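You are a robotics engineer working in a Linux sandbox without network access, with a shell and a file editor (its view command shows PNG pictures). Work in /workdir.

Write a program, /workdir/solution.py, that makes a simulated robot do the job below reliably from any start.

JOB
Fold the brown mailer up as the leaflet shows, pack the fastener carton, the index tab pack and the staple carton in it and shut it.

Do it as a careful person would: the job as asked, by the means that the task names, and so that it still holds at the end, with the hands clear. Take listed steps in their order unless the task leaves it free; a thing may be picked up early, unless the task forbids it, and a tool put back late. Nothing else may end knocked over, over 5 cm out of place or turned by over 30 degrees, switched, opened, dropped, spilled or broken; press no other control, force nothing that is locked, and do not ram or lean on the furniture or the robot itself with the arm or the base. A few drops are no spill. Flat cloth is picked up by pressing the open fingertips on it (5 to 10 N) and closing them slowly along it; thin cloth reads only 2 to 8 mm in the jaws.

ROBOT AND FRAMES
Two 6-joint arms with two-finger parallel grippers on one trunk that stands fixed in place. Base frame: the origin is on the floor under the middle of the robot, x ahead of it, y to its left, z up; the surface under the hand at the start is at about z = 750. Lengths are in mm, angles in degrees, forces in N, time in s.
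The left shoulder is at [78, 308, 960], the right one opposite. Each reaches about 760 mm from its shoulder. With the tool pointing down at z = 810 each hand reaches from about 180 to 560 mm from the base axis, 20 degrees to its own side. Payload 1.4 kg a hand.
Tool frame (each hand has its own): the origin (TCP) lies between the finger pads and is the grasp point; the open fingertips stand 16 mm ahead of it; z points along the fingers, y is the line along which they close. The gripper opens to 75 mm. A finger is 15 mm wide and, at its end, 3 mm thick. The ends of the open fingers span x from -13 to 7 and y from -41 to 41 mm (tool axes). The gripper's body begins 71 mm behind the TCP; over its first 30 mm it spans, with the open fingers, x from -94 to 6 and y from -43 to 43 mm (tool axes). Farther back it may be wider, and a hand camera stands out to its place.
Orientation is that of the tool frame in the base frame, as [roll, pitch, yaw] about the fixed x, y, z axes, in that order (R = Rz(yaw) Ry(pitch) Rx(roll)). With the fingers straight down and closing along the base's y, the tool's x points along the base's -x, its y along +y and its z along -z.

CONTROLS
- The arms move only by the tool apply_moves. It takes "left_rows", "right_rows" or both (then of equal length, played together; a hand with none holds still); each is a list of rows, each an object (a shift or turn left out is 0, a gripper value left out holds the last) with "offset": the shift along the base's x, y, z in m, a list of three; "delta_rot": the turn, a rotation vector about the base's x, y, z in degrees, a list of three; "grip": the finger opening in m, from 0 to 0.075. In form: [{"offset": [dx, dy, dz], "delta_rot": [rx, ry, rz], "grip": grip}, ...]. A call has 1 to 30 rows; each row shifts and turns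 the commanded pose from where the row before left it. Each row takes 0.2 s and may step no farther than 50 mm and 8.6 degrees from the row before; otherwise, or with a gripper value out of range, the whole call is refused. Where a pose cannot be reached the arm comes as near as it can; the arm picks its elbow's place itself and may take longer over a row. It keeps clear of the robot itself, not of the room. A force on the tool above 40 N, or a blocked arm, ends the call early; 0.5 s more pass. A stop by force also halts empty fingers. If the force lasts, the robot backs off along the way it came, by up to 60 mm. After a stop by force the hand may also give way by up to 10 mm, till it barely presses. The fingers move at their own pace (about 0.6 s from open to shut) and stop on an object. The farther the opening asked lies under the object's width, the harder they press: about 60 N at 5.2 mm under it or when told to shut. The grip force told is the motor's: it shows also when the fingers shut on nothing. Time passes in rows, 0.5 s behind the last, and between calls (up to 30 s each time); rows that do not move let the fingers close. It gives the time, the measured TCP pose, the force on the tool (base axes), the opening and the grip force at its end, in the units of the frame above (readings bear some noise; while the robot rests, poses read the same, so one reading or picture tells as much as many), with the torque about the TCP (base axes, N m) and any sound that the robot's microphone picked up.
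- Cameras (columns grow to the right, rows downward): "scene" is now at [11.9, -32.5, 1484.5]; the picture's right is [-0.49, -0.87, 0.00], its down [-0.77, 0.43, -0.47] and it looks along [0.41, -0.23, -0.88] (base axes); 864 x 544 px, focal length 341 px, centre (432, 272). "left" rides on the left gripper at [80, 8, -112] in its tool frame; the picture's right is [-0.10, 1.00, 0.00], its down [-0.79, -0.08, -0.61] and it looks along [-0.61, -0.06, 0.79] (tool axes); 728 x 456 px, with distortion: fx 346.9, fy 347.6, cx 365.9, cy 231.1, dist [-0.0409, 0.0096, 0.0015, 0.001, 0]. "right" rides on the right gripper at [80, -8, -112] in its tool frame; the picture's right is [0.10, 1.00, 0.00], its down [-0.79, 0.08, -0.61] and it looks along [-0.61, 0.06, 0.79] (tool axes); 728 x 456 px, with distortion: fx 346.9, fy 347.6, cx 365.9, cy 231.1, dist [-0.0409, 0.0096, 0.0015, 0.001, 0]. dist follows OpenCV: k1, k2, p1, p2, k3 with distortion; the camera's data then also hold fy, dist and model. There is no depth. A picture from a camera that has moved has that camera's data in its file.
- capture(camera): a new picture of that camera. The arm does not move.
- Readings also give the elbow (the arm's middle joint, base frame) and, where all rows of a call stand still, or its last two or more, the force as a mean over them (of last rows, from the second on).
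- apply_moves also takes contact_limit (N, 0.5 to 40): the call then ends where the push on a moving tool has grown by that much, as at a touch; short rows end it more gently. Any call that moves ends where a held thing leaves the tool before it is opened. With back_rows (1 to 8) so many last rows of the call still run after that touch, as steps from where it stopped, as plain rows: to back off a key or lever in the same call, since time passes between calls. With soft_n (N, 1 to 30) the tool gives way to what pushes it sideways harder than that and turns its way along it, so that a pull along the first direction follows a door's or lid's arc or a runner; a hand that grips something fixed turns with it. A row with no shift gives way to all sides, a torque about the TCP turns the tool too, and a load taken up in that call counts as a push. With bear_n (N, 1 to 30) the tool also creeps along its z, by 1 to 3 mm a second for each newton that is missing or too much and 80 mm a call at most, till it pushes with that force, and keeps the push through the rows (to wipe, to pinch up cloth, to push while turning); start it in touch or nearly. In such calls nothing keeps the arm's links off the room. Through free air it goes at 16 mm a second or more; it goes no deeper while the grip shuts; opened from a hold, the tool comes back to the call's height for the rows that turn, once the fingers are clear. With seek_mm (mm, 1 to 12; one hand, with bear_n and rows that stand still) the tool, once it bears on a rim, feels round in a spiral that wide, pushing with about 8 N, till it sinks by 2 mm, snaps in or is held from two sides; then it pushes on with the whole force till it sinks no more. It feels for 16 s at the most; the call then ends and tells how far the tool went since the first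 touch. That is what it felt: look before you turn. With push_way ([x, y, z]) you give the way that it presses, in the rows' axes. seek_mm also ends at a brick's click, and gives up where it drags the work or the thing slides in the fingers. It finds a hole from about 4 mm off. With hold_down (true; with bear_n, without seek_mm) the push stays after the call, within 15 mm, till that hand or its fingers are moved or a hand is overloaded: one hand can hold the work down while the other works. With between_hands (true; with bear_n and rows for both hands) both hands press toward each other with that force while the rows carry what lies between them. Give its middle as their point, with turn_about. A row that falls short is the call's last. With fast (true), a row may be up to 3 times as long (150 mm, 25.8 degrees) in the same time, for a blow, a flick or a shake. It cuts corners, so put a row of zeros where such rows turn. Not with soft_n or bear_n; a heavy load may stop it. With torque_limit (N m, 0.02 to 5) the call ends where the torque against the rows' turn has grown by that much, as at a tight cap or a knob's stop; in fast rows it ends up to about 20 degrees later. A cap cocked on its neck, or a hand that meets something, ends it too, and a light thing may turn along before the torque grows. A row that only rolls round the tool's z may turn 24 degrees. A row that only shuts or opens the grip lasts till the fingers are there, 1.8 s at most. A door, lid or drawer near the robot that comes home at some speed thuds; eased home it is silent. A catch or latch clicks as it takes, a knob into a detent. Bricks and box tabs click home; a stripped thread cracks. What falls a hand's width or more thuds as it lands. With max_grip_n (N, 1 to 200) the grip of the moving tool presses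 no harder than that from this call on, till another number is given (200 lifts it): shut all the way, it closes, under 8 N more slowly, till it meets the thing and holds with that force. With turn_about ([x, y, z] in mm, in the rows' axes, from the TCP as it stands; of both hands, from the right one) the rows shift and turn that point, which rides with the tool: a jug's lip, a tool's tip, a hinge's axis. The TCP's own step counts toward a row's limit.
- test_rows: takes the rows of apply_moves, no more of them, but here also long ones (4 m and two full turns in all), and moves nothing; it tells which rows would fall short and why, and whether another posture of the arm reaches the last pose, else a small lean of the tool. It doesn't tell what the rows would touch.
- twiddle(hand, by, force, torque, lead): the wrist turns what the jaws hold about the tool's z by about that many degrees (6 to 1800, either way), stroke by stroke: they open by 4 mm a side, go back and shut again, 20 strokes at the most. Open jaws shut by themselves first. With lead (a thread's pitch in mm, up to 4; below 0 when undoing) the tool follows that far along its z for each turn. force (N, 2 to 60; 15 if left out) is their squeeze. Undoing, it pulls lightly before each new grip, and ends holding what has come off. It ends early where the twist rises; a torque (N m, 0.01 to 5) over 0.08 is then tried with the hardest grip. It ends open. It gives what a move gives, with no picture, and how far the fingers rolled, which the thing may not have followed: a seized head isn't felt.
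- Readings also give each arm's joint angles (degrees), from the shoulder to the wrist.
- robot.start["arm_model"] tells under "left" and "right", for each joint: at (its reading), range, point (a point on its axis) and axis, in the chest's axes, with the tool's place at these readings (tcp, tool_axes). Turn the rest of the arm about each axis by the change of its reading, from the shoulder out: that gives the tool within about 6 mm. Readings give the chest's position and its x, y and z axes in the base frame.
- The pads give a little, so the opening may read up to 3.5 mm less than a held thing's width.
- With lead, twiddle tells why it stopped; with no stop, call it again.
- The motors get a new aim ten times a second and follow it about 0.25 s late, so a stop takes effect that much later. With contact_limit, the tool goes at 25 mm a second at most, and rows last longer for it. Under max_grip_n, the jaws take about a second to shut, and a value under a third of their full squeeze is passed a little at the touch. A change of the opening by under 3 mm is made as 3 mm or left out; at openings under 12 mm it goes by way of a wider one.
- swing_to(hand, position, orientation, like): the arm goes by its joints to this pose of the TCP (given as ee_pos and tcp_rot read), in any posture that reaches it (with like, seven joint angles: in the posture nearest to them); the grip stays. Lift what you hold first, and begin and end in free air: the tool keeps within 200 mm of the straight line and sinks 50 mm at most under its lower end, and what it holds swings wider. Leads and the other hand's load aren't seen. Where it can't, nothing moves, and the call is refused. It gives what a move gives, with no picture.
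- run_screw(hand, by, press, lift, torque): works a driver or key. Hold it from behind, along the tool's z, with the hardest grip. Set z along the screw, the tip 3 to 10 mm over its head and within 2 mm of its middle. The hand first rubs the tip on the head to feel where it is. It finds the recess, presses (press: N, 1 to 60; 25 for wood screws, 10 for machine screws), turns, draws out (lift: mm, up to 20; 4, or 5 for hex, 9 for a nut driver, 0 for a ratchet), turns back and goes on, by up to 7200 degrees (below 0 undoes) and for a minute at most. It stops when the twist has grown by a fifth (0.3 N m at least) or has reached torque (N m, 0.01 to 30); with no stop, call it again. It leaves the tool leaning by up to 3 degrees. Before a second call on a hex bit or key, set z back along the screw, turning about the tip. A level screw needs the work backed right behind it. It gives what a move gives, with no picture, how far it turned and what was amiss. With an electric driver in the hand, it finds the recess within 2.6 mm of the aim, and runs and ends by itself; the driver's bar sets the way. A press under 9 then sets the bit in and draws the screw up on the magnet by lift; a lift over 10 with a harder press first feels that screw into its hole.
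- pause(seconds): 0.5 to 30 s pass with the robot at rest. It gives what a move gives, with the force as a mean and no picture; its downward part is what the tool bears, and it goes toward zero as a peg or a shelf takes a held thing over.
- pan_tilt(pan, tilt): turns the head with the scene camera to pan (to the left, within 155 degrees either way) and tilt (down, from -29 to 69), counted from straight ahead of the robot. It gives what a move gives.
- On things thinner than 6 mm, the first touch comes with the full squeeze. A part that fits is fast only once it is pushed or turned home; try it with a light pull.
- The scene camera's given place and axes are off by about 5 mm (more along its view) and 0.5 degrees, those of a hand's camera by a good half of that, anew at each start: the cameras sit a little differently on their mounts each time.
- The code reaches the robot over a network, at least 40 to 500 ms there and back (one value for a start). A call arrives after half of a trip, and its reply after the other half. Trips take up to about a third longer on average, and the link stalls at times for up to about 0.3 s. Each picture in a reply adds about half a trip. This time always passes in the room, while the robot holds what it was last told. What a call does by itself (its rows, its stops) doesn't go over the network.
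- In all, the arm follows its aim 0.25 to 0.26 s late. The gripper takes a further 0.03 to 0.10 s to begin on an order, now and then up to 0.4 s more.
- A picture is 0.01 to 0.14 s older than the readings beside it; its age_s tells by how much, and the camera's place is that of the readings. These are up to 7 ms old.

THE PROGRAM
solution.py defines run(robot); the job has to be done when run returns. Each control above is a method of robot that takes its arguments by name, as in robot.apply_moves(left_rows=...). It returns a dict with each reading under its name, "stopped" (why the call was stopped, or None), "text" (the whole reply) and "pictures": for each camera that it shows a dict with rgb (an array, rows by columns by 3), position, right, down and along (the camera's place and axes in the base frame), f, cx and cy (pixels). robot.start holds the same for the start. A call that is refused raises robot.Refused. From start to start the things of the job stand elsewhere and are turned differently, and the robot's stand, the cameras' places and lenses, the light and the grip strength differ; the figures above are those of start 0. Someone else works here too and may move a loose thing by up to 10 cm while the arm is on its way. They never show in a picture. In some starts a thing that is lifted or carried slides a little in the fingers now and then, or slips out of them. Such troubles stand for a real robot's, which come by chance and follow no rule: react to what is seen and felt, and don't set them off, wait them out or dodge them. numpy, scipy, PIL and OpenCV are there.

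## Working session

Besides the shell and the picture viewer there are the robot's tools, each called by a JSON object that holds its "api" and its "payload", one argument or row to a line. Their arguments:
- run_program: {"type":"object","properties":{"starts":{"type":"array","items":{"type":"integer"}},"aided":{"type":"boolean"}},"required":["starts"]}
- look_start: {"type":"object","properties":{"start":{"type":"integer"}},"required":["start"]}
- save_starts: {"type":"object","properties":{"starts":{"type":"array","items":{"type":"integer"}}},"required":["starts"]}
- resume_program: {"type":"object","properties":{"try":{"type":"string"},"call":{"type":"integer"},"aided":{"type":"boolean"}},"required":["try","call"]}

Start 0 reads:
time_s: 0.0
left_ee_pos: [281.4, 425.5, 959.9]
left_tcp_rot: [-180.0, -2.0, -179.4]
left_contact_force: [0.0, 0.1, 0.3]
left_ft_torque: [0.0, -0.03, -0.01]
left_opening: 74.9
left_grip_force: 0.1
left_joint angles: [-25.0, 6.6, 0.0, 102.6, 72.6, 90.9, -24.4]
left_elbow: [106.0, 320.9, 1222.0]
right_ee_pos: [351.7, -178.8, 962.4]
right_tcp_rot: [178.9, 0.3, -179.3]
right_contact_force: [-0.3, -0.6, 0.5]
right_ft_torque: [0.01, -0.06, 0.04]
right_opening: 74.9
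right_grip_force: 0.0
right_joint angles: [19.5, 18.2, 0.0, 87.3, 73.8, 89.1, 18.9]
right_elbow: [157.0, -266.0, 1210.9]
chest position: [-0.0, 0.0, 960.0]
chest axes: [[1.0, -0.0002, 0.0], [0.0002, 1.0, 0.0], [0.0, 0.0, 1.0]]
head pan, tilt: [-29.3, 61.7]
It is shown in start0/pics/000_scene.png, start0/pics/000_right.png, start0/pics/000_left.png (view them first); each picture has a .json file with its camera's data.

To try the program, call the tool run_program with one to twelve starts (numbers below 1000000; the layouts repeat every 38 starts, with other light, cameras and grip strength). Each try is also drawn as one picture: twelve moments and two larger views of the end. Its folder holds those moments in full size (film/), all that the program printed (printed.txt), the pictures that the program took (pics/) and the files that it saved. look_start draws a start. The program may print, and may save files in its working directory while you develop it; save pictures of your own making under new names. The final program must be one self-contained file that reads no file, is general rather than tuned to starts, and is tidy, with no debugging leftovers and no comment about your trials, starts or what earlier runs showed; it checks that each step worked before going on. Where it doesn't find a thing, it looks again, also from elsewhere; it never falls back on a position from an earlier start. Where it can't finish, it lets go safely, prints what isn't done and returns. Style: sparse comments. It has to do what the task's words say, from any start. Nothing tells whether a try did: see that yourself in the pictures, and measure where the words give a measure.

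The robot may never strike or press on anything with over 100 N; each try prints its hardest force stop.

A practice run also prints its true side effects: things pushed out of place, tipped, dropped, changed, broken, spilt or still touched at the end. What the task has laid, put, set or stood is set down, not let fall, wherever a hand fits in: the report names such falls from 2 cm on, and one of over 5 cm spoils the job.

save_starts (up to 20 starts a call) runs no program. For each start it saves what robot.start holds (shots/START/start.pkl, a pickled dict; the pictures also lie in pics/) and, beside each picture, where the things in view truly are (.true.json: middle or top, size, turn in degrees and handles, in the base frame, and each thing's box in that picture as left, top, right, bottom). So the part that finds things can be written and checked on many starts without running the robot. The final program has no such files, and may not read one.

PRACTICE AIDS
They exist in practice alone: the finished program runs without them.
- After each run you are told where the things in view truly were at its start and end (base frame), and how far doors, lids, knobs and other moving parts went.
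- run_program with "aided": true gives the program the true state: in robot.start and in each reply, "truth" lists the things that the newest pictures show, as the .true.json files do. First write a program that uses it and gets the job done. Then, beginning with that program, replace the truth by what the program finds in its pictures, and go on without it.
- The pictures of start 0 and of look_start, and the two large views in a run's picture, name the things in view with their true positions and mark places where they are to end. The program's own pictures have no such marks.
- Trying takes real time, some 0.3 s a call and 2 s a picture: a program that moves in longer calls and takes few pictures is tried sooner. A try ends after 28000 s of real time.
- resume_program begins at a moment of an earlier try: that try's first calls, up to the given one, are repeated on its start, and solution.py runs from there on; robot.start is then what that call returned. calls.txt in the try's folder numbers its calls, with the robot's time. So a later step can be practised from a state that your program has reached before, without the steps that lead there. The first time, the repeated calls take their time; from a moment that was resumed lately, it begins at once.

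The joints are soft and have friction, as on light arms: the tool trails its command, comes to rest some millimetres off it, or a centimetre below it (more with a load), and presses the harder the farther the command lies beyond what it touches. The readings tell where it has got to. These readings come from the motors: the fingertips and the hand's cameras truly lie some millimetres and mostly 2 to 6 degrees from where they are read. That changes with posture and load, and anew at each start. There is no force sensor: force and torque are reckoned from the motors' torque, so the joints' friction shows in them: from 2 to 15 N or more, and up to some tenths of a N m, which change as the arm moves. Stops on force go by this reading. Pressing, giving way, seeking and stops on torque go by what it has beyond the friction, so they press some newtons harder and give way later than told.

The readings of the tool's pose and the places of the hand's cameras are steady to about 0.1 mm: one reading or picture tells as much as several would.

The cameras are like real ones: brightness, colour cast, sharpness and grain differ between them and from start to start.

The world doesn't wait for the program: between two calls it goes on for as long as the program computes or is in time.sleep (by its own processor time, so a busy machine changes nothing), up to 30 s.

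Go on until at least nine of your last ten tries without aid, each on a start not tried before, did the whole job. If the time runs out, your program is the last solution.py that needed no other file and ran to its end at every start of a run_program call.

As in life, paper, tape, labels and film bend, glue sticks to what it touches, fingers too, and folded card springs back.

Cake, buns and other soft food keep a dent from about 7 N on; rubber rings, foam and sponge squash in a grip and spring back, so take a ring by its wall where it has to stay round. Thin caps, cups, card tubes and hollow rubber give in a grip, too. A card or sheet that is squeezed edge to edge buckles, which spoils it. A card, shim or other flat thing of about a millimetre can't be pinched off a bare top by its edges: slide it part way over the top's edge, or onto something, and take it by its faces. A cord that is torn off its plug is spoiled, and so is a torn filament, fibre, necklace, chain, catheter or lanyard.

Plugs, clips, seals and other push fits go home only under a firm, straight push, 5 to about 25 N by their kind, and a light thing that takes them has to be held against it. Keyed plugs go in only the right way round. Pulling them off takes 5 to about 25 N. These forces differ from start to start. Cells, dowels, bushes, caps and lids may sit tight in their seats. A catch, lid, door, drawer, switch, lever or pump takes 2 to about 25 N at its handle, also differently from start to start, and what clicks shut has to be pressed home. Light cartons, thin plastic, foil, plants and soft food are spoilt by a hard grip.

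```bash
cd /workdir; ls -laR . | head -50; cat start0/pics/*.json; nproc; free -g; python3 -c "import cv2, scipy, numpy; print(cv2.__version__, scipy.__version__, numpy.__version__)"
```

```text
.:
total 16
drwxr-xr-x  4 agent agent 4096 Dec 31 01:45 .
drwxr-xr-x 22 root  root  4096 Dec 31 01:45 ..
drwxr-xr-x  2 agent agent 4096 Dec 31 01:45 pics
drwxr-xr-x  3 agent agent 4096 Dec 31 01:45 start0

./pics:
total 8
drwxr-xr-x 2 agent agent 4096 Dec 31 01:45 .
drwxr-xr-x 4 agent agent 4096 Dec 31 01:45 ..

./start0:
total 12
drwxr-xr-x 3 agent agent 4096 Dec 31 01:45 .
drwxr-xr-x 4 agent agent 4096 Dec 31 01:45 ..
drwxr-xr-x 2 agent agent 4096 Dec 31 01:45 pics

./start0/pics:
total 1588
drwxr-xr-x 2 agent agent   4096 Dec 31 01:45 .
drwxr-xr-x 3 agent agent   4096 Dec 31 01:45 ..
-rw-r--r-- 1 agent agent    272 Jan  1  1970 000_left.json
-rw-r--r-- 1 agent agent 440003 Jan  1  1970 000_left.png
-rw-r--r-- 1 agent agent    273 Jan  1  1970 000_right.json
-rw-r--r-- 1 agent agent 464586 Jan  1  1970 000_right.png
-rw-r--r-- 1 agent agent    196 Jan  1  1970 000_scene.json
-rw-r--r-- 1 agent agent 695278 Jan  1  1970 000_scene.png
{"position": [205.0, 433.2, 1073.9], "right": [0.089, 0.996, -0.002], "down": [0.8087, -0.0711, 0.5839], "along": [0.5815, -0.0535, -0.8118], "f": 346.9, "cx": 365.9, "cy": 231.1, "fy": 347.6, "dist": [-0.0409, 0.0096, 0.0015, 0.001, 0], "model": "radial", "age_s": 0.044}{"position": [271.6, -189.6, 1072.8], "right": [-0.1081, 0.994, 0.0192], "down": [0.7833, 0.0733, 0.6175], "along": [0.6123, 0.0817, -0.7864], "f": 346.9, "cx": 365.9, "cy": 231.1, "fy": 347.6, "dist": [-0.0409, 0.0096, 0.0015, 0.001, 0], "model": "radial", "age_s": 0.047}{"position": [11.9, -32.5, 1484.5], "right": [-0.4902, -0.8716, 0.0], "down": [-0.7671, 0.4314, -0.4748], "along":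 [0.4139, -0.2327, -0.8801], "f": 340.9, "cx": 432.0, "cy": 272.0, "age_s": 0.042}2
               total        used        free      shared  buff/cache   available
Mem:               3           0           3           0           0           3
Swap:              0           0           0
4.12.0 1.16.1 2.3.5
```

View /workdir/start0/pics/000_scene.png

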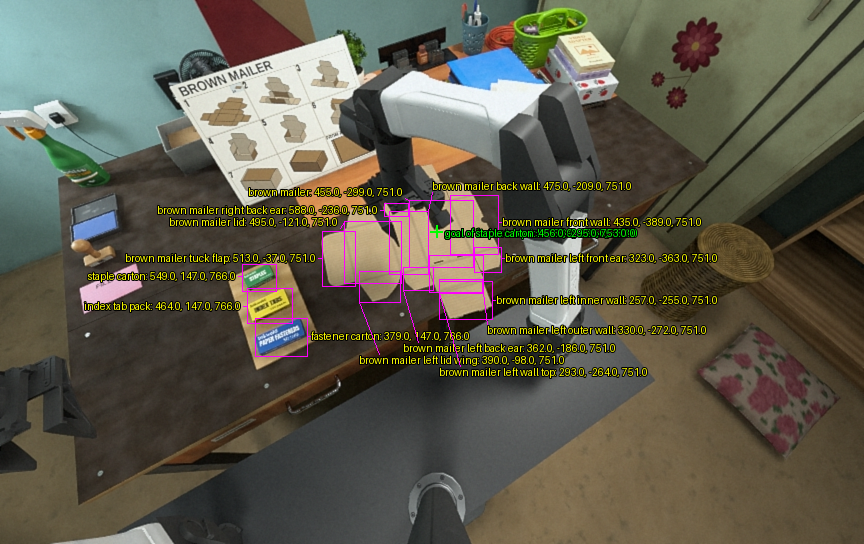

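View /workdir/start0/pics/000_right.png

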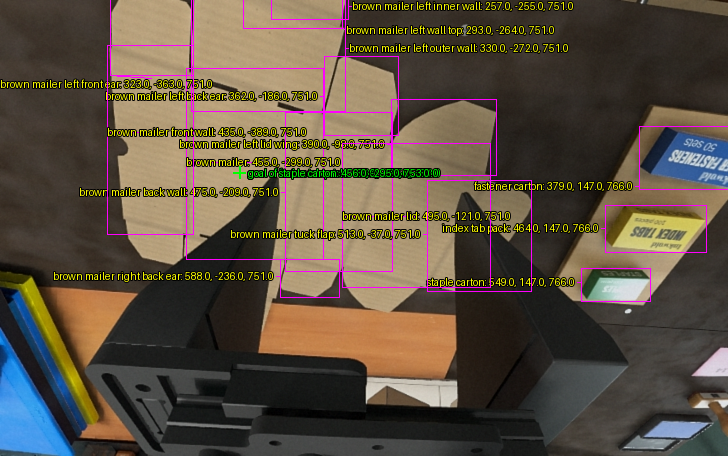

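View /workdir/start0/pics/000_left.png

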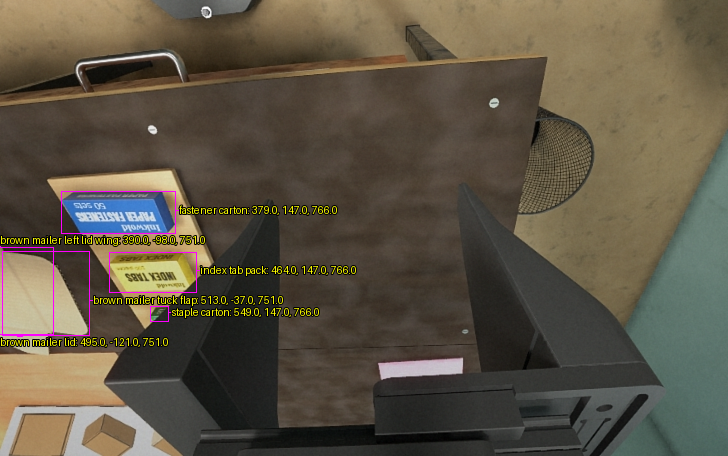

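{"api": "save_starts", "payload": {
  "starts": [0,1,2,3,4,5,6,7,8,9,10,11,12,13,14,15,16,17,18,19]
}}

```text
shots/0: start.pkl, pics/000_scene.true.json, pics/000_right.true.json, pics/000_left.true.json
shots/1: start.pkl, pics/000_scene.true.json, pics/000_right.true.json, pics/000_left.true.json
shots/2: start.pkl, pics/000_scene.true.json, pics/000_right.true.json, pics/000_left.true.json
shots/3: start.pkl, pics/000_scene.true.json, pics/000_right.true.json, pics/000_left.true.json
shots/4: start.pkl, pics/000_scene.true.json, pics/000_right.true.json, pics/000_left.true.json
shots/5: start.pkl, pics/000_scene.true.json, pics/000_right.true.json, pics/000_left.true.json
shots/6: start.pkl, pics/000_scene.true.json, pics/000_right.true.json, pics/000_left.true.json
shots/7: start.pkl, pics/000_scene.true.json, pics/000_right.true.json, pics/000_left.true.json
shots/8: start.pkl, pics/000_scene.true.json, pics/000_right.true.json, pics/000_left.true.json
shots/9: start.pkl, pics/000_scene.true.json, pics/000_right.true.json, pics/000_left.true.json
shots/10: start.pkl, pics/000_scene.true.json, pics/000_right.true.json, pics/000_left.true.json
shots/11: start.pkl, pics/000_scene.true.json, pics/000_right.true.json, pics/000_left.true.json
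shots/12: start.pkl, pics/000_scene.true.json, pics/000_right.true.json, pics/000_left.true.json
shots/13: start.pkl, pics/000_scene.true.json, pics/000_right.true.json, pics/000_left.true.json
shots/14: start.pkl, pics/000_scene.true.json, pics/000_right.true.json, pics/000_left.true.json
shots/15: start.pkl, pics/000_scene.true.json, pics/000_right.true.json, pics/000_left.true.json
shots/16: start.pkl, pics/000_scene.true.json, pics/000_right.true.json, pics/000_left.true.json
shots/17: start.pkl, pics/000_scene.true.json, pics/000_right.true.json, pics/000_left.true.json
shots/18: start.pkl, pics/000_scene.true.json, pics/000_right.true.json, pics/000_left.true.json
shots/19: start.pkl, pics/000_scene.true.json, pics/000_right.true.json, pics/000_left.true.json
```

{"api": "look_start", "payload": {
  "start": 1
}}

```text
time_s: 0.0
left_ee_pos: [255.6, 468.5, 1002.7]
left_tcp_rot: [179.2, -0.9, -179.3]
left_contact_force: [1.1, 0.4, -0.5]
left_ft_torque: [0.01, -0.02, 0.0]
left_opening: 75.0
left_grip_force: 0.0
left_joint angles: [-34.6, 5.0, 0.0, 94.4, 80.9, 91.1, -33.9]
left_elbow: [95.1, 324.1, 1223.2]
right_ee_pos: [300.4, -143.5, 960.2]
right_tcp_rot: [178.9, 0.0, -179.3]
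right_contact_force: [-0.1, -0.9, -0.4]
right_ft_torque: [0.0, 0.04, -0.01]
right_opening: 75.0
right_grip_force: 0.1
right_joint angles: [28.4, 11.2, 0.0, 96.8, 71.5, 89.0, 27.7]
right_elbow: [123.1, -266.0, 1218.9]
chest position: [-0.1, -0.0, 960.1]
chest axes: [[1.0, -0.0002, 0.0], [0.0002, 1.0, 0.0], [0.0, 0.0, 1.0]]
head pan, tilt: [0.9, 61.4]
pictures: runs/002_start1/pics/000_scene.png, runs/002_start1/pics/000_right.png, runs/002_start1/pics/000_left.png
```

{"api": "save_starts", "payload": {
  "starts": [20,21,22,23,24,25,26,27,28,29,30,31,32,33,34,35,36,37]
}}

```text
shots/20: start.pkl, pics/000_scene.true.json, pics/000_right.true.json, pics/000_left.true.json
shots/21: start.pkl, pics/000_scene.true.json, pics/000_right.true.json, pics/000_left.true.json
shots/22: start.pkl, pics/000_scene.true.json, pics/000_right.true.json, pics/000_left.true.json
shots/23: start.pkl, pics/000_scene.true.json, pics/000_right.true.json, pics/000_left.true.json
shots/24: start.pkl, pics/000_scene.true.json, pics/000_right.true.json, pics/000_left.true.json
shots/25: start.pkl, pics/000_scene.true.json, pics/000_right.true.json, pics/000_left.true.json
shots/26: start.pkl, pics/000_scene.true.json, pics/000_right.true.json, pics/000_left.true.json
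shots/27: start.pkl, pics/000_scene.true.json, pics/000_right.true.json, pics/000_left.true.json
shots/28: start.pkl, pics/000_scene.true.json, pics/000_right.true.json, pics/000_left.true.json
shots/29: start.pkl, pics/000_scene.true.json, pics/000_right.true.json, pics/000_left.true.json
shots/30: start.pkl, pics/000_scene.true.json, pics/000_right.true.json, pics/000_left.true.json
shots/31: start.pkl, pics/000_scene.true.json, pics/000_right.true.json, pics/000_left.true.json
shots/32: start.pkl, pics/000_scene.true.json, pics/000_right.true.json, pics/000_left.true.json
shots/33: start.pkl, pics/000_scene.true.json, pics/000_right.true.json, pics/000_left.true.json
shots/34: start.pkl, pics/000_scene.true.json, pics/000_right.true.json, pics/000_left.true.json
shots/35: start.pkl, pics/000_scene.true.json, pics/000_right.true.json, pics/000_left.true.json
shots/36: start.pkl, pics/000_scene.true.json, pics/000_right.true.json, pics/000_left.true.json
shots/37: start.pkl, pics/000_scene.true.json, pics/000_right.true.json, pics/000_left.true.json
```

```bash
cd /workdir; cat shots/0/pics/000_scene.true.json; echo; python3 -c "
import pickle
d=pickle.load(open('shots/0/start.pkl','rb'))
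for k,v in d.items():
    if k=='pictures': print(k,{a:{c:(e if c!='rgb' else e.shape) for c,e in b.items()} for a,b in v.items()})
    else: print(k,repr(v))
"
```

```text
{"time_s": 0.0, "things": [{"name": "brown mailer", "centre": [455.0, -299.0, 751.0], "size": [186.0, 115.0, 3.0], "yaw": -12.0, "tilt": 0, "foot_top_z": [750.0, 753.0], "box": [409, 200, 473, 267]}, {"name": "fastener carton", "centre": [379.0, 147.0, 766.0], "size": [100.0, 42.0, 17.0], "yaw": -94.0, "tilt": 0, "foot_top_z": [758.0, 775.0], "box": [255, 318, 307, 356]}, {"name": "brown mailer inside", "top": [456.0, -295.0, 753.0], "size": [142.0, 88.0], "yaw": -12.0}, {"name": "index tab pack", "centre": [464.0, 147.0, 766.0], "size": [85.0, 45.0, 16.0], "yaw": -90.0, "tilt": 0, "foot_top_z": [758.0, 774.0], "box": [247, 288, 292, 323]}, {"name": "staple carton", "centre": [549.0, 147.0, 766.0], "size": [65.0, 38.0, 16.0], "yaw": -87.0, "tilt": 0, "foot_top_z": [758.0, 774.0], "box": [242, 264, 276, 291]}, {"name": "brown mailer left back ear", "centre": [362.0, -186.0, 751.0], "handles": [[342.0, -185.0, 751.0]], "moves": "turns", "axis": [0.22, 0.98, 0.0], "pivot": [388.0, -189.0, 751.0], "now": 0.0, "shut_open": [90.0, 0.0], "box": [403, 267, 433, 290]}, {"name": "brown mailer left outer wall", "centre": [330.0, -272.0, 751.0], "moves": "turns", "axis": [0.22, 0.98, 0.0], "pivot": [364.0, -279.0, 751.0], "now": -0.0, "shut_open": [90.0, 0.0], "box": [429, 255, 483, 292]}, {"name": "brown mailer left lid wing", "centre": [390.0, -98.0, 751.0], "handles": [[366.0, -81.0, 751.0]], "moves": "turns", "axis": [0.22, 0.98, 0.0], "pivot": [414.0, -105.0, 751.0], "now": 0.0, "shut_open": [90.0, 0.0], "box": [359, 271, 400, 302]}, {"name": "brown mailer left wall top", "centre": [293.0, -264.0, 751.0], "moves":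 "turns", "axis": [0.22, 0.98, 0.0], "pivot": [297.0, -264.0, 751.0], "now": -0.0, "shut_open": [90.0, 0.0], "box": [439, 279, 482, 293]}, {"name": "brown mailer left inner wall", "centre": [257.0, -255.0, 751.0], "handles": [[231.0, -250.0, 751.0]], "moves": "turns", "axis": [0.22, 0.98, 0.0], "pivot": [290.0, -263.0, 751.0], "now": -0.0, "shut_open": [90.0, 0.0], "box": [439, 281, 492, 319]}, {"name": "brown mailer back wall", "centre": [475.0, -209.0, 751.0], "moves": "turns", "axis": [0.98, -0.22, 0.0], "pivot": [468.0, -243.0, 751.0], "now": -0.0, "shut_open": [90.0, 0.0], "box": [389, 211, 428, 274]}, {"name": "brown mailer lid", "centre": [495.0, -121.0, 751.0], "moves": "turns", "axis": [0.98, -0.22, 0.0], "pivot": [483.0, -176.0, 751.0], "now": 0.0, "shut_open": [90.0, 0.0], "box": [344, 221, 401, 283]}, {"name": "brown mailer left front ear", "centre": [323.0, -363.0, 751.0], "handles": [[304.0, -355.0, 751.0]], "moves": "turns", "axis": [0.22, 0.98, 0.0], "pivot": [347.0, -371.0, 751.0], "now": -0.0, "shut_open": [90.0, 0.0], "box": [474, 247, 501, 272]}, {"name": "brown mailer tuck flap", "centre": [513.0, -37.0, 751.0], "handles": [[518.0, -14.0, 751.0]], "moves": "turns", "axis": [0.98, -0.22, 0.0], "pivot": [507.0, -67.0, 751.0], "now": -0.0, "shut_open": [90.0, 0.0], "box": [322, 231, 355, 286]}, {"name": "brown mailer front wall", "centre": [435.0, -389.0, 751.0], "moves": "turns", "axis": [-0.98, 0.22, 0.0], "pivot": [443.0, -356.0, 751.0], "now": 0.0, "shut_open": [90.0, 0.0], "box": [450, 195, 498, 254]}, {"name": "brown mailer right back ear", "centre": [588.0, -236.0, 751.0], "handles": [[606.0, -244.0, 751.0]], "moves": "turns", "axis": [-0.22, -0.98, 0.0], "pivot": [563.0, -228.0, 751.0], "now": 0.0, "shut_open": [90.0, 0.0], "box": [384, 203, 408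, 216]}]}
stopped None
text 'time_s: 0.0\nleft_ee_pos: [281.4, 425.5, 959.9]\nleft_tcp_rot: [-180.0, -2.0, -179.4]\nleft_contact_force: [0.0, 0.1, 0.3]\nleft_ft_torque: [0.0, -0.03, -0.01]\nleft_opening: 74.9\nleft_grip_force: 0.1\nleft_joint angles: [-25.0, 6.6, 0.0, 102.6, 72.6, 90.9, -24.4]\nleft_elbow: [106.0, 320.9, 1222.0]\nright_ee_pos: [351.7, -178.8, 962.4]\nright_tcp_rot: [178.9, 0.3, -179.3]\nright_contact_force: [-0.3, -0.6, 0.5]\nright_ft_torque: [0.01, -0.06, 0.04]\nright_opening: 74.9\nright_grip_force: 0.0\nright_joint angles: [19.5, 18.2, 0.0, 87.3, 73.8, 89.1, 18.9]\nright_elbow: [157.0, -266.0, 1210.9]\nchest position: [-0.0, 0.0, 960.0]\nchest axes: [[1.0, -0.0002, 0.0], [0.0002, 1.0, 0.0], [0.0, 0.0, 1.0]]\nhead pan, tilt: [-29.3, 61.7]'
time_s 0.0
left_ee_pos [281.4, 425.5, 959.9]
left_tcp_rot [-180.0, -2.0, -179.4]
left_contact_force [0.0, 0.1, 0.3]
left_ft_torque [0.0, -0.03, -0.01]
left_opening 74.9
left_grip_force 0.1
left_joint angles [-25.0, 6.6, 0.0, 102.6, 72.6, 90.9, -24.4]
left_elbow [106.0, 320.9, 1222.0]
right_ee_pos [351.7, -178.8, 962.4]
right_tcp_rot [178.9, 0.3, -179.3]
right_contact_force [-0.3, -0.6, 0.5]
right_ft_torque [0.01, -0.06, 0.04]
right_opening 74.9
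right_grip_force 0.0
right_joint angles [19.5, 18.2, 0.0, 87.3, 73.8, 89.1, 18.9]
right_elbow [157.0, -266.0, 1210.9]
chest position [-0.0, 0.0, 960.0]
chest axes [[1.0, -0.0002, 0.0], [0.0002, 1.0, 0.0], [0.0, 0.0, 1.0]]
head pan, tilt [-29.3, 61.7]
pictures {'scene': {'position': array([  11.9,  -32.5, 1484.5]), 'right': array([-0.4902, -0.8716,  0.    ]), 'down': array([-0.7671,  0.4314, -0.4748]), 'along': array([ 0.4139, -0.2327, -0.8801]), 'f': 340.9, 'cx': 432.0, 'cy': 272.0, 'age_s': 0.042, 'rgb': (544, 864, 3)}, 'right': {'position': array([ 271.6, -189.6, 1072.8]), 'right': array([-0.1081,  0.994 ,  0.0192]), 'down': array([0.7833, 0.0733, 0.6175]), 'along': array([ 0.6123,  0.0817, -0.7864]), 'f': 346.9, 'cx': 365.9, 'cy': 231.1, 'fy': 347.6, 'dist': array([-0.0409,  0.0096,  0.0015,  0.001 ,  0.    ]), 'model': 'radial', 'age_s': 0.047, 'rgb': (456, 728, 3)}, 'left': {'position': array([ 205. ,  433.2, 1073.9]), 'right': array([ 0.089,  0.996, -0.002]), 'down': array([ 0.8087, -0.0711,  0.5839]), 'along': array([ 0.5815, -0.0535, -0.8118]), 'f': 346.9, 'cx': 365.9, 'cy': 231.1, 'fy': 347.6, 'dist': array([-0.0409,  0.0096,  0.0015,  0.001 ,  0.    ]), 'model': 'radial', 'age_s': 0.044, 'rgb': (456, 728, 3)}}
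arm_model {'left': {'at': [-24.97, 6.59, 0.0, 102.6, 72.62, 90.85, -24.39], 'range': [[-148.0, 173.0], [-88.0, 118.0], [0.0, 0.0], [2.0, 175.0], [-88.0, 88.0], [2.0, 178.0], [-118.0, 118.0]], 'point': [[60.0, 300.0, -40.9], [78.1, 308.4, 0.0], [78.1, 308.4, 0.0], [105.6, 321.2, 262.3], [333.2, 427.2, 238.4], [366.9, 442.9, 163.2], [329.9, 426.2, 129.2]], 'axis': [[0.0, 0.0, -1.0], [-0.4221, 0.9065, 0.0], [0.0, 0.0, 0.0], [-0.4221, 0.9065, 0.0], [-0.4221, 0.9065, 0.0], [0.9061, 0.4219, -0.0316], [0.0349, -0.0002, 0.9994]], 'slides': [False, False, False, False, False, False, False], 'tcp': [281.3, 425.8, -0.2], 'tool_axes': [[-0.9993, -0.0099, 0.0349], [-0.0099, 1.0, 0.0005], [-0.0349, 0.0002, -0.9994]]}, 'right': {'at': [19.52, 18.21, 0.0, 87.32, 73.84, 89.07, 18.86], 'range': [[-148.0, 173.0], [-88.0, 118.0], [0.0, 0.0], [2.0, 175.0], [-88.0, 88.0], [2.0, 178.0], [-118.0, 118.0]], 'point': [[60.0, -300.0, -40.9], [78.8, -293.3, 0.0], [78.8, -293.3, 0.0], [156.6, -265.7, 250.8], [394.2, -181.5, 243.0], [432.2, -168.0, 169.4], [395.2, -180.6, 133.7]], 'axis': [[0.0, 0.0, 1.0], [-0.3342, 0.9425, 0.0], [0.0, 0.0, 0.0], [-0.3342, 0.9425, 0.0], [-0.3342, 0.9425, 0.0], [-0.9425, -0.3342, -0.0109], [0.0049, 0.0189, -0.9998]], 'slides': [False, False, False, False, False, False, False], 'tcp': [351.8, -178.6, 2.5], 'tool_axes': [[-0.9999, -0.0117, -0.0051], [-0.0118, 0.9998, 0.0189], [0.0049, 0.0189, -0.9998]]}}
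```

View /workdir/runs/002_start1/pics/000_scene.png

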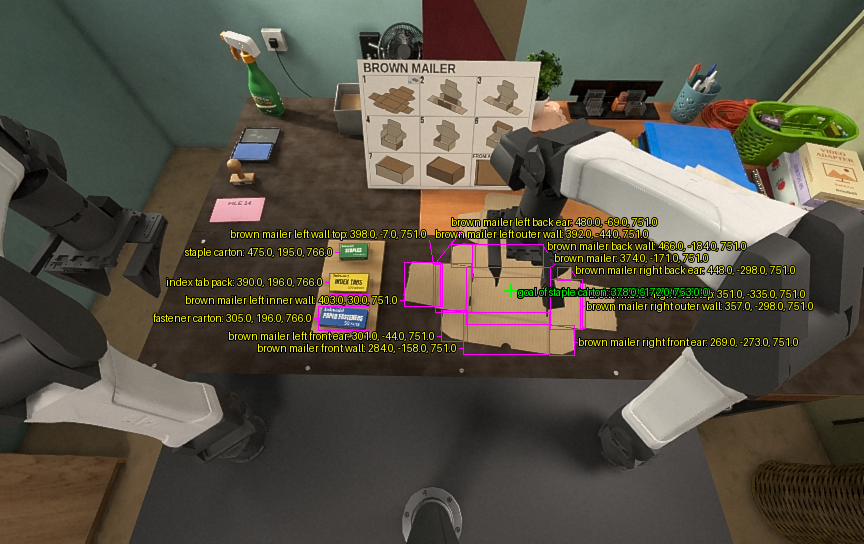

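```bash
cd /workdir; mkdir -p dev; cat > dev/tab.py <<'E'
import json,pickle
for s in range(38):
    T={}
    for c in ['scene','left','right']:
        for t in json.load(open(f'shots/{s}/pics/000_{c}.true.json'))['things']:
            T.setdefault(t['name'],t)
    d=pickle.load(open(f'shots/{s}/start.pkl','rb'))
    m=T.get('brown mailer')
    o=f"{s:2d} "
    if m: o+=f"{m['centre']} {m['size']} {m['yaw']} "
    for n in ['fastener carton','index tab pack','staple carton']:
        t=T.get(n)
        o+= f"| {[int(x) for x in t['centre']]} {[int(x) for x in t['size']]} {t['yaw']} " if t else '| None '
    print(o)
    ex=[k for k in T if not k.startswith('brown mailer') and k not in ['fastener carton','index tab pack','staple carton']]
    if ex: print(ex)
E
python3 dev/tab.py
python3 -c "
from PIL import Image
for k in range(0,38,12):
    W=Image.new('RGB',(648*3,408*4))
    for i in range(12):
        if k+i<38:
            import pickle
            d=pickle.load(open(f'shots/{k+i}/start.pkl','rb'))
            W.paste(Image.fromarray(d['pictures']['scene']['rgb']).resize((648,408)),((i%3)*648,(i//3)*408))
    W.save(f'dev/m{k}.jpg',quality=88)
"
```

```text
 0 [455.0, -299.0, 751.0] [186.0, 115.0, 3.0] -12.0 | [379, 147, 766] [100, 42, 17] -94.0 | [464, 147, 766] [85, 45, 16] -90.0 | [549, 147, 766] [65, 38, 16] -87.0 
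 1 [374.0, -171.0, 751.0] [186.0, 115.0, 3.0] -98.0 | [305, 196, 766] [100, 42, 17] -94.0 | [390, 196, 766] [85, 45, 16] -91.0 | [475, 195, 766] [65, 38, 16] -87.0 
 2 [481.0, -269.0, 751.0] [186.0, 115.0, 3.0] -79.0 | [440, 90, 766] [100, 42, 17] -93.0 | [525, 90, 766] [85, 45, 16] -90.0 | [610, 90, 766] [65, 38, 16] -87.0 
 3 [498.0, -301.0, 751.0] [186.0, 115.0, 3.0] -58.0 | [390, 90, 766] [100, 42, 17] -93.0 | [475, 90, 766] [85, 45, 16] -90.0 | [560, 90, 766] [65, 38, 16] -87.0 
 4 [441.0, -270.0, 751.0] [186.0, 115.0, 3.0] -134.0 | [340, 90, 766] [100, 42, 17] -93.0 | [425, 90, 766] [85, 45, 16] -90.0 | [510, 90, 766] [65, 38, 16] -87.0 
 5 [432.0, -125.0, 751.0] [186.0, 115.0, 3.0] -87.0 | [340, 290, 766] [100, 42, 17] -93.0 | [425, 290, 766] [85, 45, 16] -90.0 | [510, 290, 766] [65, 38, 16] -87.0 
['goods board', 'stationery drawer']
 6 [433.0, -245.0, 751.0] [186.0, 115.0, 3.0] -97.0 | [390, 190, 766] [100, 42, 17] -93.0 | [475, 190, 766] [85, 45, 16] -90.0 | [560, 190, 766] [65, 38, 16] -87.0 
['goods board']
 7 [325.0, -214.0, 751.0] [186.0, 115.0, 3.0] -99.0 | [340, 140, 766] [100, 42, 17] -93.0 | [425, 140, 766] [85, 45, 16] -90.0 | [510, 140, 766] [65, 38, 16] -87.0 
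 8 [457.0, -180.0, 751.0] [186.0, 115.0, 3.0] -45.0 | [440, 190, 766] [100, 42, 17] -93.0 | [525, 190, 766] [85, 45, 16] -90.0 | [610, 190, 766] [65, 38, 16] -87.0 
 9 [469.0, -154.0, 751.0] [186.0, 115.0, 3.0] -89.0 | [446, 197, 766] [100, 42, 17] -95.0 | [531, 195, 766] [85, 45, 16] -91.0 | [615, 193, 766] [65, 38, 16] -88.0 
10 [385.0, -183.0, 751.0] [186.0, 115.0, 3.0] -72.0 | [339, 251, 766] [100, 42, 17] -95.0 | [424, 249, 766] [85, 45, 16] -91.0 | [509, 247, 766] [65, 38, 16] -88.0 
11 [436.0, -132.0, 751.0] [186.0, 115.0, 3.0] -90.0 | [390, 290, 766] [100, 42, 17] -93.0 | [475, 290, 766] [85, 45, 16] -90.0 | [560, 290, 766] [65, 38, 16] -87.0 
['goods board']
12 [417.0, -171.0, 751.0] [186.0, 115.0, 3.0] -93.0 | [340, 190, 766] [100, 42, 17] -93.0 | [425, 190, 766] [85, 45, 16] -90.0 | [510, 190, 766] [65, 38, 16] -87.0 
13 [356.0, -57.0, 751.0] [186.0, 115.0, 3.0] -102.0 | [348, 295, 766] [100, 42, 17] -94.0 | [433, 294, 766] [85, 45, 16] -90.0 | [518, 294, 766] [65, 38, 16] -87.0 
['goods board']
14 [411.0, -272.0, 751.0] [186.0, 115.0, 3.0] -90.0 | [340, 90, 766] [100, 42, 17] -93.0 | [425, 90, 766] [85, 45, 16] -90.0 | [510, 90, 766] [65, 38, 16] -87.0 
['goods board']
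15 [376.0, -211.0, 751.0] [186.0, 115.0, 3.0] -39.0 | [290, 140, 766] [100, 42, 17] -93.0 | [375, 140, 766] [85, 45, 16] -90.0 | [460, 140, 766] [65, 38, 16] -87.0 
['goods board']
16 [359.0, -103.0, 751.0] [186.0, 115.0, 3.0] -86.0 | [340, 240, 766] [100, 42, 17] -93.0 | [425, 240, 766] [85, 45, 16] -90.0 | [510, 240, 766] [65, 38, 16] -87.0 
['goods board']
17 [425.0, -97.0, 751.0] [186.0, 115.0, 3.0] -70.0 | [340, 290, 766] [100, 42, 17] -93.0 | [425, 290, 766] [85, 45, 16] -90.0 | [510, 290, 766] [65, 38, 16] -87.0 
['goods board', 'stationery drawer']
18 [275.0, -172.0, 751.0] [186.0, 115.0, 3.0] -97.0 | [290, 190, 766] [100, 42, 17] -93.0 | [375, 190, 766] [85, 45, 16] -90.0 | [460, 190, 766] [65, 38, 16] -87.0 
['goods board']
19 [448.0, -173.0, 751.0] [186.0, 115.0, 3.0] -96.0 | [390, 190, 766] [100, 42, 17] -93.0 | [475, 190, 766] [85, 45, 16] -90.0 | [560, 190, 766] [65, 38, 16] -87.0 
['goods board']
20 [400.0, -264.0, 751.0] [186.0, 115.0, 3.0] -89.0 | [358, 103, 766] [100, 42, 17] -94.0 | [443, 102, 766] [85, 45, 16] -90.0 | [528, 101, 766] [65, 38, 16] -87.0 
21 [420.0, -163.0, 751.0] [186.0, 115.0, 3.0] -122.0 | [390, 240, 766] [100, 42, 17] -93.0 | [475, 240, 766] [85, 45, 16] -90.0 | [560, 240, 766] [65, 38, 16] -87.0 
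['goods board']
22 [388.0, -265.0, 751.0] [186.0, 115.0, 3.0] -48.0 | [337, 100, 766] [100, 42, 17] -93.0 | [422, 100, 766] [85, 45, 16] -90.0 | [507, 101, 766] [65, 38, 16] -86.0 
23 [453.0, -165.0, 751.0] [186.0, 115.0, 3.0] -87.0 | [395, 196, 766] [100, 42, 17] -95.0 | [480, 194, 766] [85, 45, 16] -91.0 | [565, 192, 766] [65, 38, 16] -88.0 
24 [407.0, -216.0, 751.0] [186.0, 115.0, 3.0] -95.0 | [370, 152, 766] [100, 42, 17] -93.0 | [455, 152, 766] [85, 45, 16] -90.0 | [540, 153, 766] [65, 38, 16] -86.0 
25 [360.0, -171.0, 751.0] [186.0, 115.0, 3.0] -106.0 | [313, 197, 766] [100, 42, 17] -93.0 | [398, 197, 766] [85, 45, 16] -90.0 | [483, 197, 766] [65, 38, 16] -87.0 
['goods board']
26 [420.0, -169.0, 751.0] [186.0, 115.0, 3.0] -104.0 | [327, 245, 766] [100, 42, 17] -91.0 | [412, 248, 766] [85, 45, 16] -88.0 | [497, 251, 766] [65, 38, 16] -85.0 
['goods board', 'stationery drawer']
27 [421.0, -265.0, 751.0] [186.0, 115.0, 3.0] -50.0 | [340, 90, 766] [100, 42, 17] -93.0 | [425, 90, 766] [85, 45, 16] -90.0 | [510, 90, 766] [65, 38, 16] -87.0 
28 [329.0, -212.0, 751.0] [186.0, 115.0, 3.0] -108.0 | [340, 140, 766] [100, 42, 17] -93.0 | [425, 140, 766] [85, 45, 16] -90.0 | [510, 140, 766] [65, 38, 16] -87.0 
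29 [446.0, -233.0, 751.0] [186.0, 115.0, 3.0] -64.0 | [451, 200, 766] [100, 42, 17] -96.0 | [536, 197, 766] [85, 45, 16] -92.0 | [621, 193, 766] [65, 38, 16] -89.0 
30 [414.0, -218.0, 751.0] [186.0, 115.0, 3.0] -74.0 | [340, 140, 766] [100, 42, 17] -93.0 | [425, 140, 766] [85, 45, 16] -90.0 | [510, 140, 766] [65, 38, 16] -87.0 
['goods board', 'stationery drawer']
31 [404.0, -121.0, 751.0] [186.0, 115.0, 3.0] -75.0 | [340, 240, 766] [100, 42, 17] -93.0 | [425, 240, 766] [85, 45, 16] -90.0 | [510, 240, 766] [65, 38, 16] -87.0 
['goods board']
32 [364.0, -225.0, 751.0] [186.0, 115.0, 3.0] -77.0 | [340, 140, 766] [100, 42, 17] -93.0 | [425, 140, 766] [85, 45, 16] -90.0 | [510, 140, 766] [65, 38, 16] -87.0 
33 [468.0, -222.0, 751.0] [186.0, 115.0, 3.0] -108.0 | [440, 140, 766] [100, 42, 17] -93.0 | [525, 140, 766] [85, 45, 16] -90.0 | [610, 140, 766] [65, 38, 16] -87.0 
34 [444.0, -225.0, 751.0] [186.0, 115.0, 3.0] -57.0 | [390, 190, 766] [100, 42, 17] -93.0 | [475, 190, 766] [85, 45, 16] -90.0 | [560, 190, 766] [65, 38, 16] -87.0 
35 [403.0, -65.0, 751.0] [186.0, 115.0, 3.0] -105.0 | [390, 290, 766] [100, 42, 17] -93.0 | [475, 290, 766] [85, 45, 16] -90.0 | [560, 290, 766] [65, 38, 16] -87.0 
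['goods board']
36 [392.0, -262.0, 751.0] [186.0, 115.0, 3.0] -83.0 | [350, 98, 766] [100, 42, 17] -92.0 | [435, 100, 766] [85, 45, 16] -89.0 | [520, 102, 766] [65, 38, 16] -85.0 
37 [445.0, -273.0, 751.0] [186.0, 115.0, 3.0] -87.0 | [423, 101, 766] [100, 42, 17] -94.0 | [508, 100, 766] [85, 45, 16] -90.0 | [593, 100, 766] [65, 38, 16] -87.0 
```

View /workdir/dev/m0.jpg

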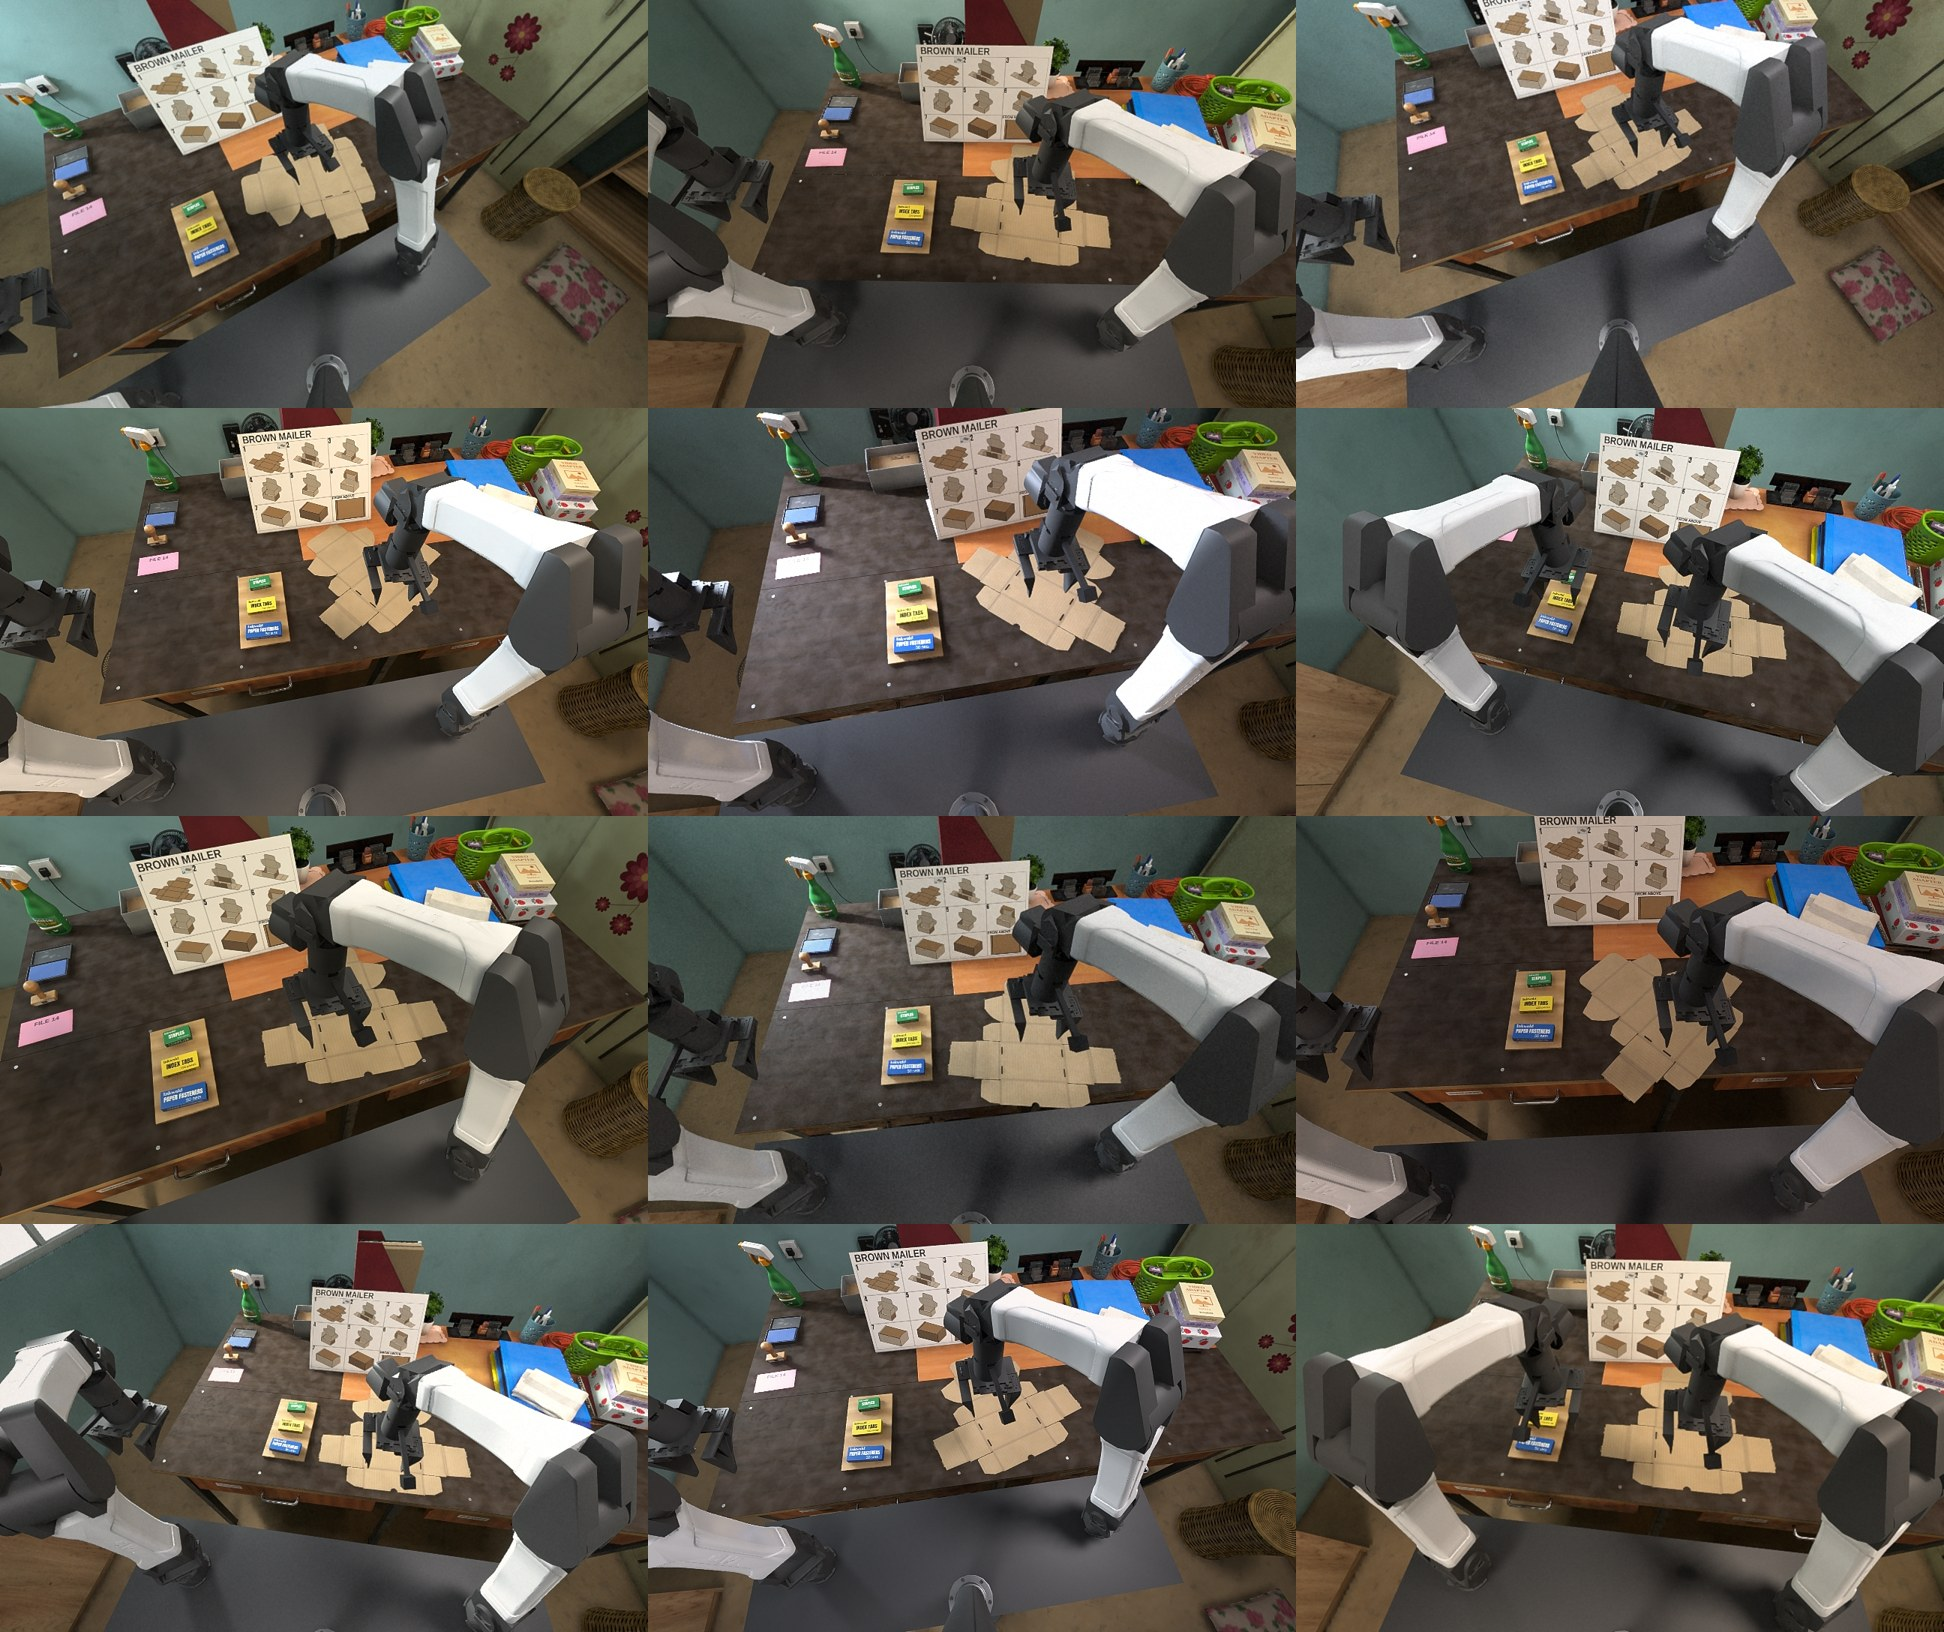

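```bash
cd /workdir; cat > solution.py <<'E'
import numpy as np, os, sys, time
from scipy.spatial.transform import Rotation as Rot
def Rm(rpy): return Rot.from_euler('xyz',rpy,degrees=True).as_matrix()
def run(robot):
    print(os.getcwd(), os.listdir('.'), sys.version, os.path.exists('/workdir/dev'))
    print([a for a in dir(robot) if not a.startswith('__')])
    st=robot.start
    cmd={h:(np.array(st[h+'_ee_pos']),Rm(st[h+'_tcp_rot'])) for h in ('left','right')}
    def go(h,p,R,grip=None):
        p0,R0=cmd[h]; p=np.array(p,float)
        rv=Rot.from_matrix(R@R0.T).as_rotvec(degrees=True)
        n=int(max(1,np.ceil(np.linalg.norm(p-p0)/35),np.ceil(np.linalg.norm(rv)/7)))
        row={'offset':list((p-p0)/n/1000),'delta_rot':list(rv/n)}
        if grip is not None: row['grip']=grip
        t=time.time()
        r=robot.apply_moves(**{h+'_rows':[row]*n})
        cmd[h]=(p,R)
        print(h,p,Rot.from_matrix(R).as_euler('xyz',degrees=True).round(1),'real',time.time()-t); print(r['text']); print(list(r.keys()), list(r['pictures']))
        return r
    D=Rm([180,0,180])
    go('right',[250,-480,1000],D)
    robot.capture(camera='scene')
    Ry=lambda a:Rot.from_euler('y',a,degrees=True).as_matrix()
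    Rz=lambda a:Rot.from_euler('z',a,degrees=True).as_matrix()
    go('right',[520,-80,1050],Ry(-45)@D)
    robot.capture(camera='right')
    go('right',[620,-40,1050],Ry(-45)@D)
    robot.capture(camera='right')
    go('right',[660,40,1050],Ry(-45)@D)
    robot.capture(camera='right')
    go('right',[660,-100,1020],Ry(-45)@D)
    robot.capture(camera='right')
    go('right',[400,-170,1000],Ry(20)@D)
    robot.capture(camera='right')
    go('right',[330,-170,880],Ry(0)@D)
    robot.capture(camera='right')
    go('right',[250,-480,1000],D)
E
```

```text
(no output)
```

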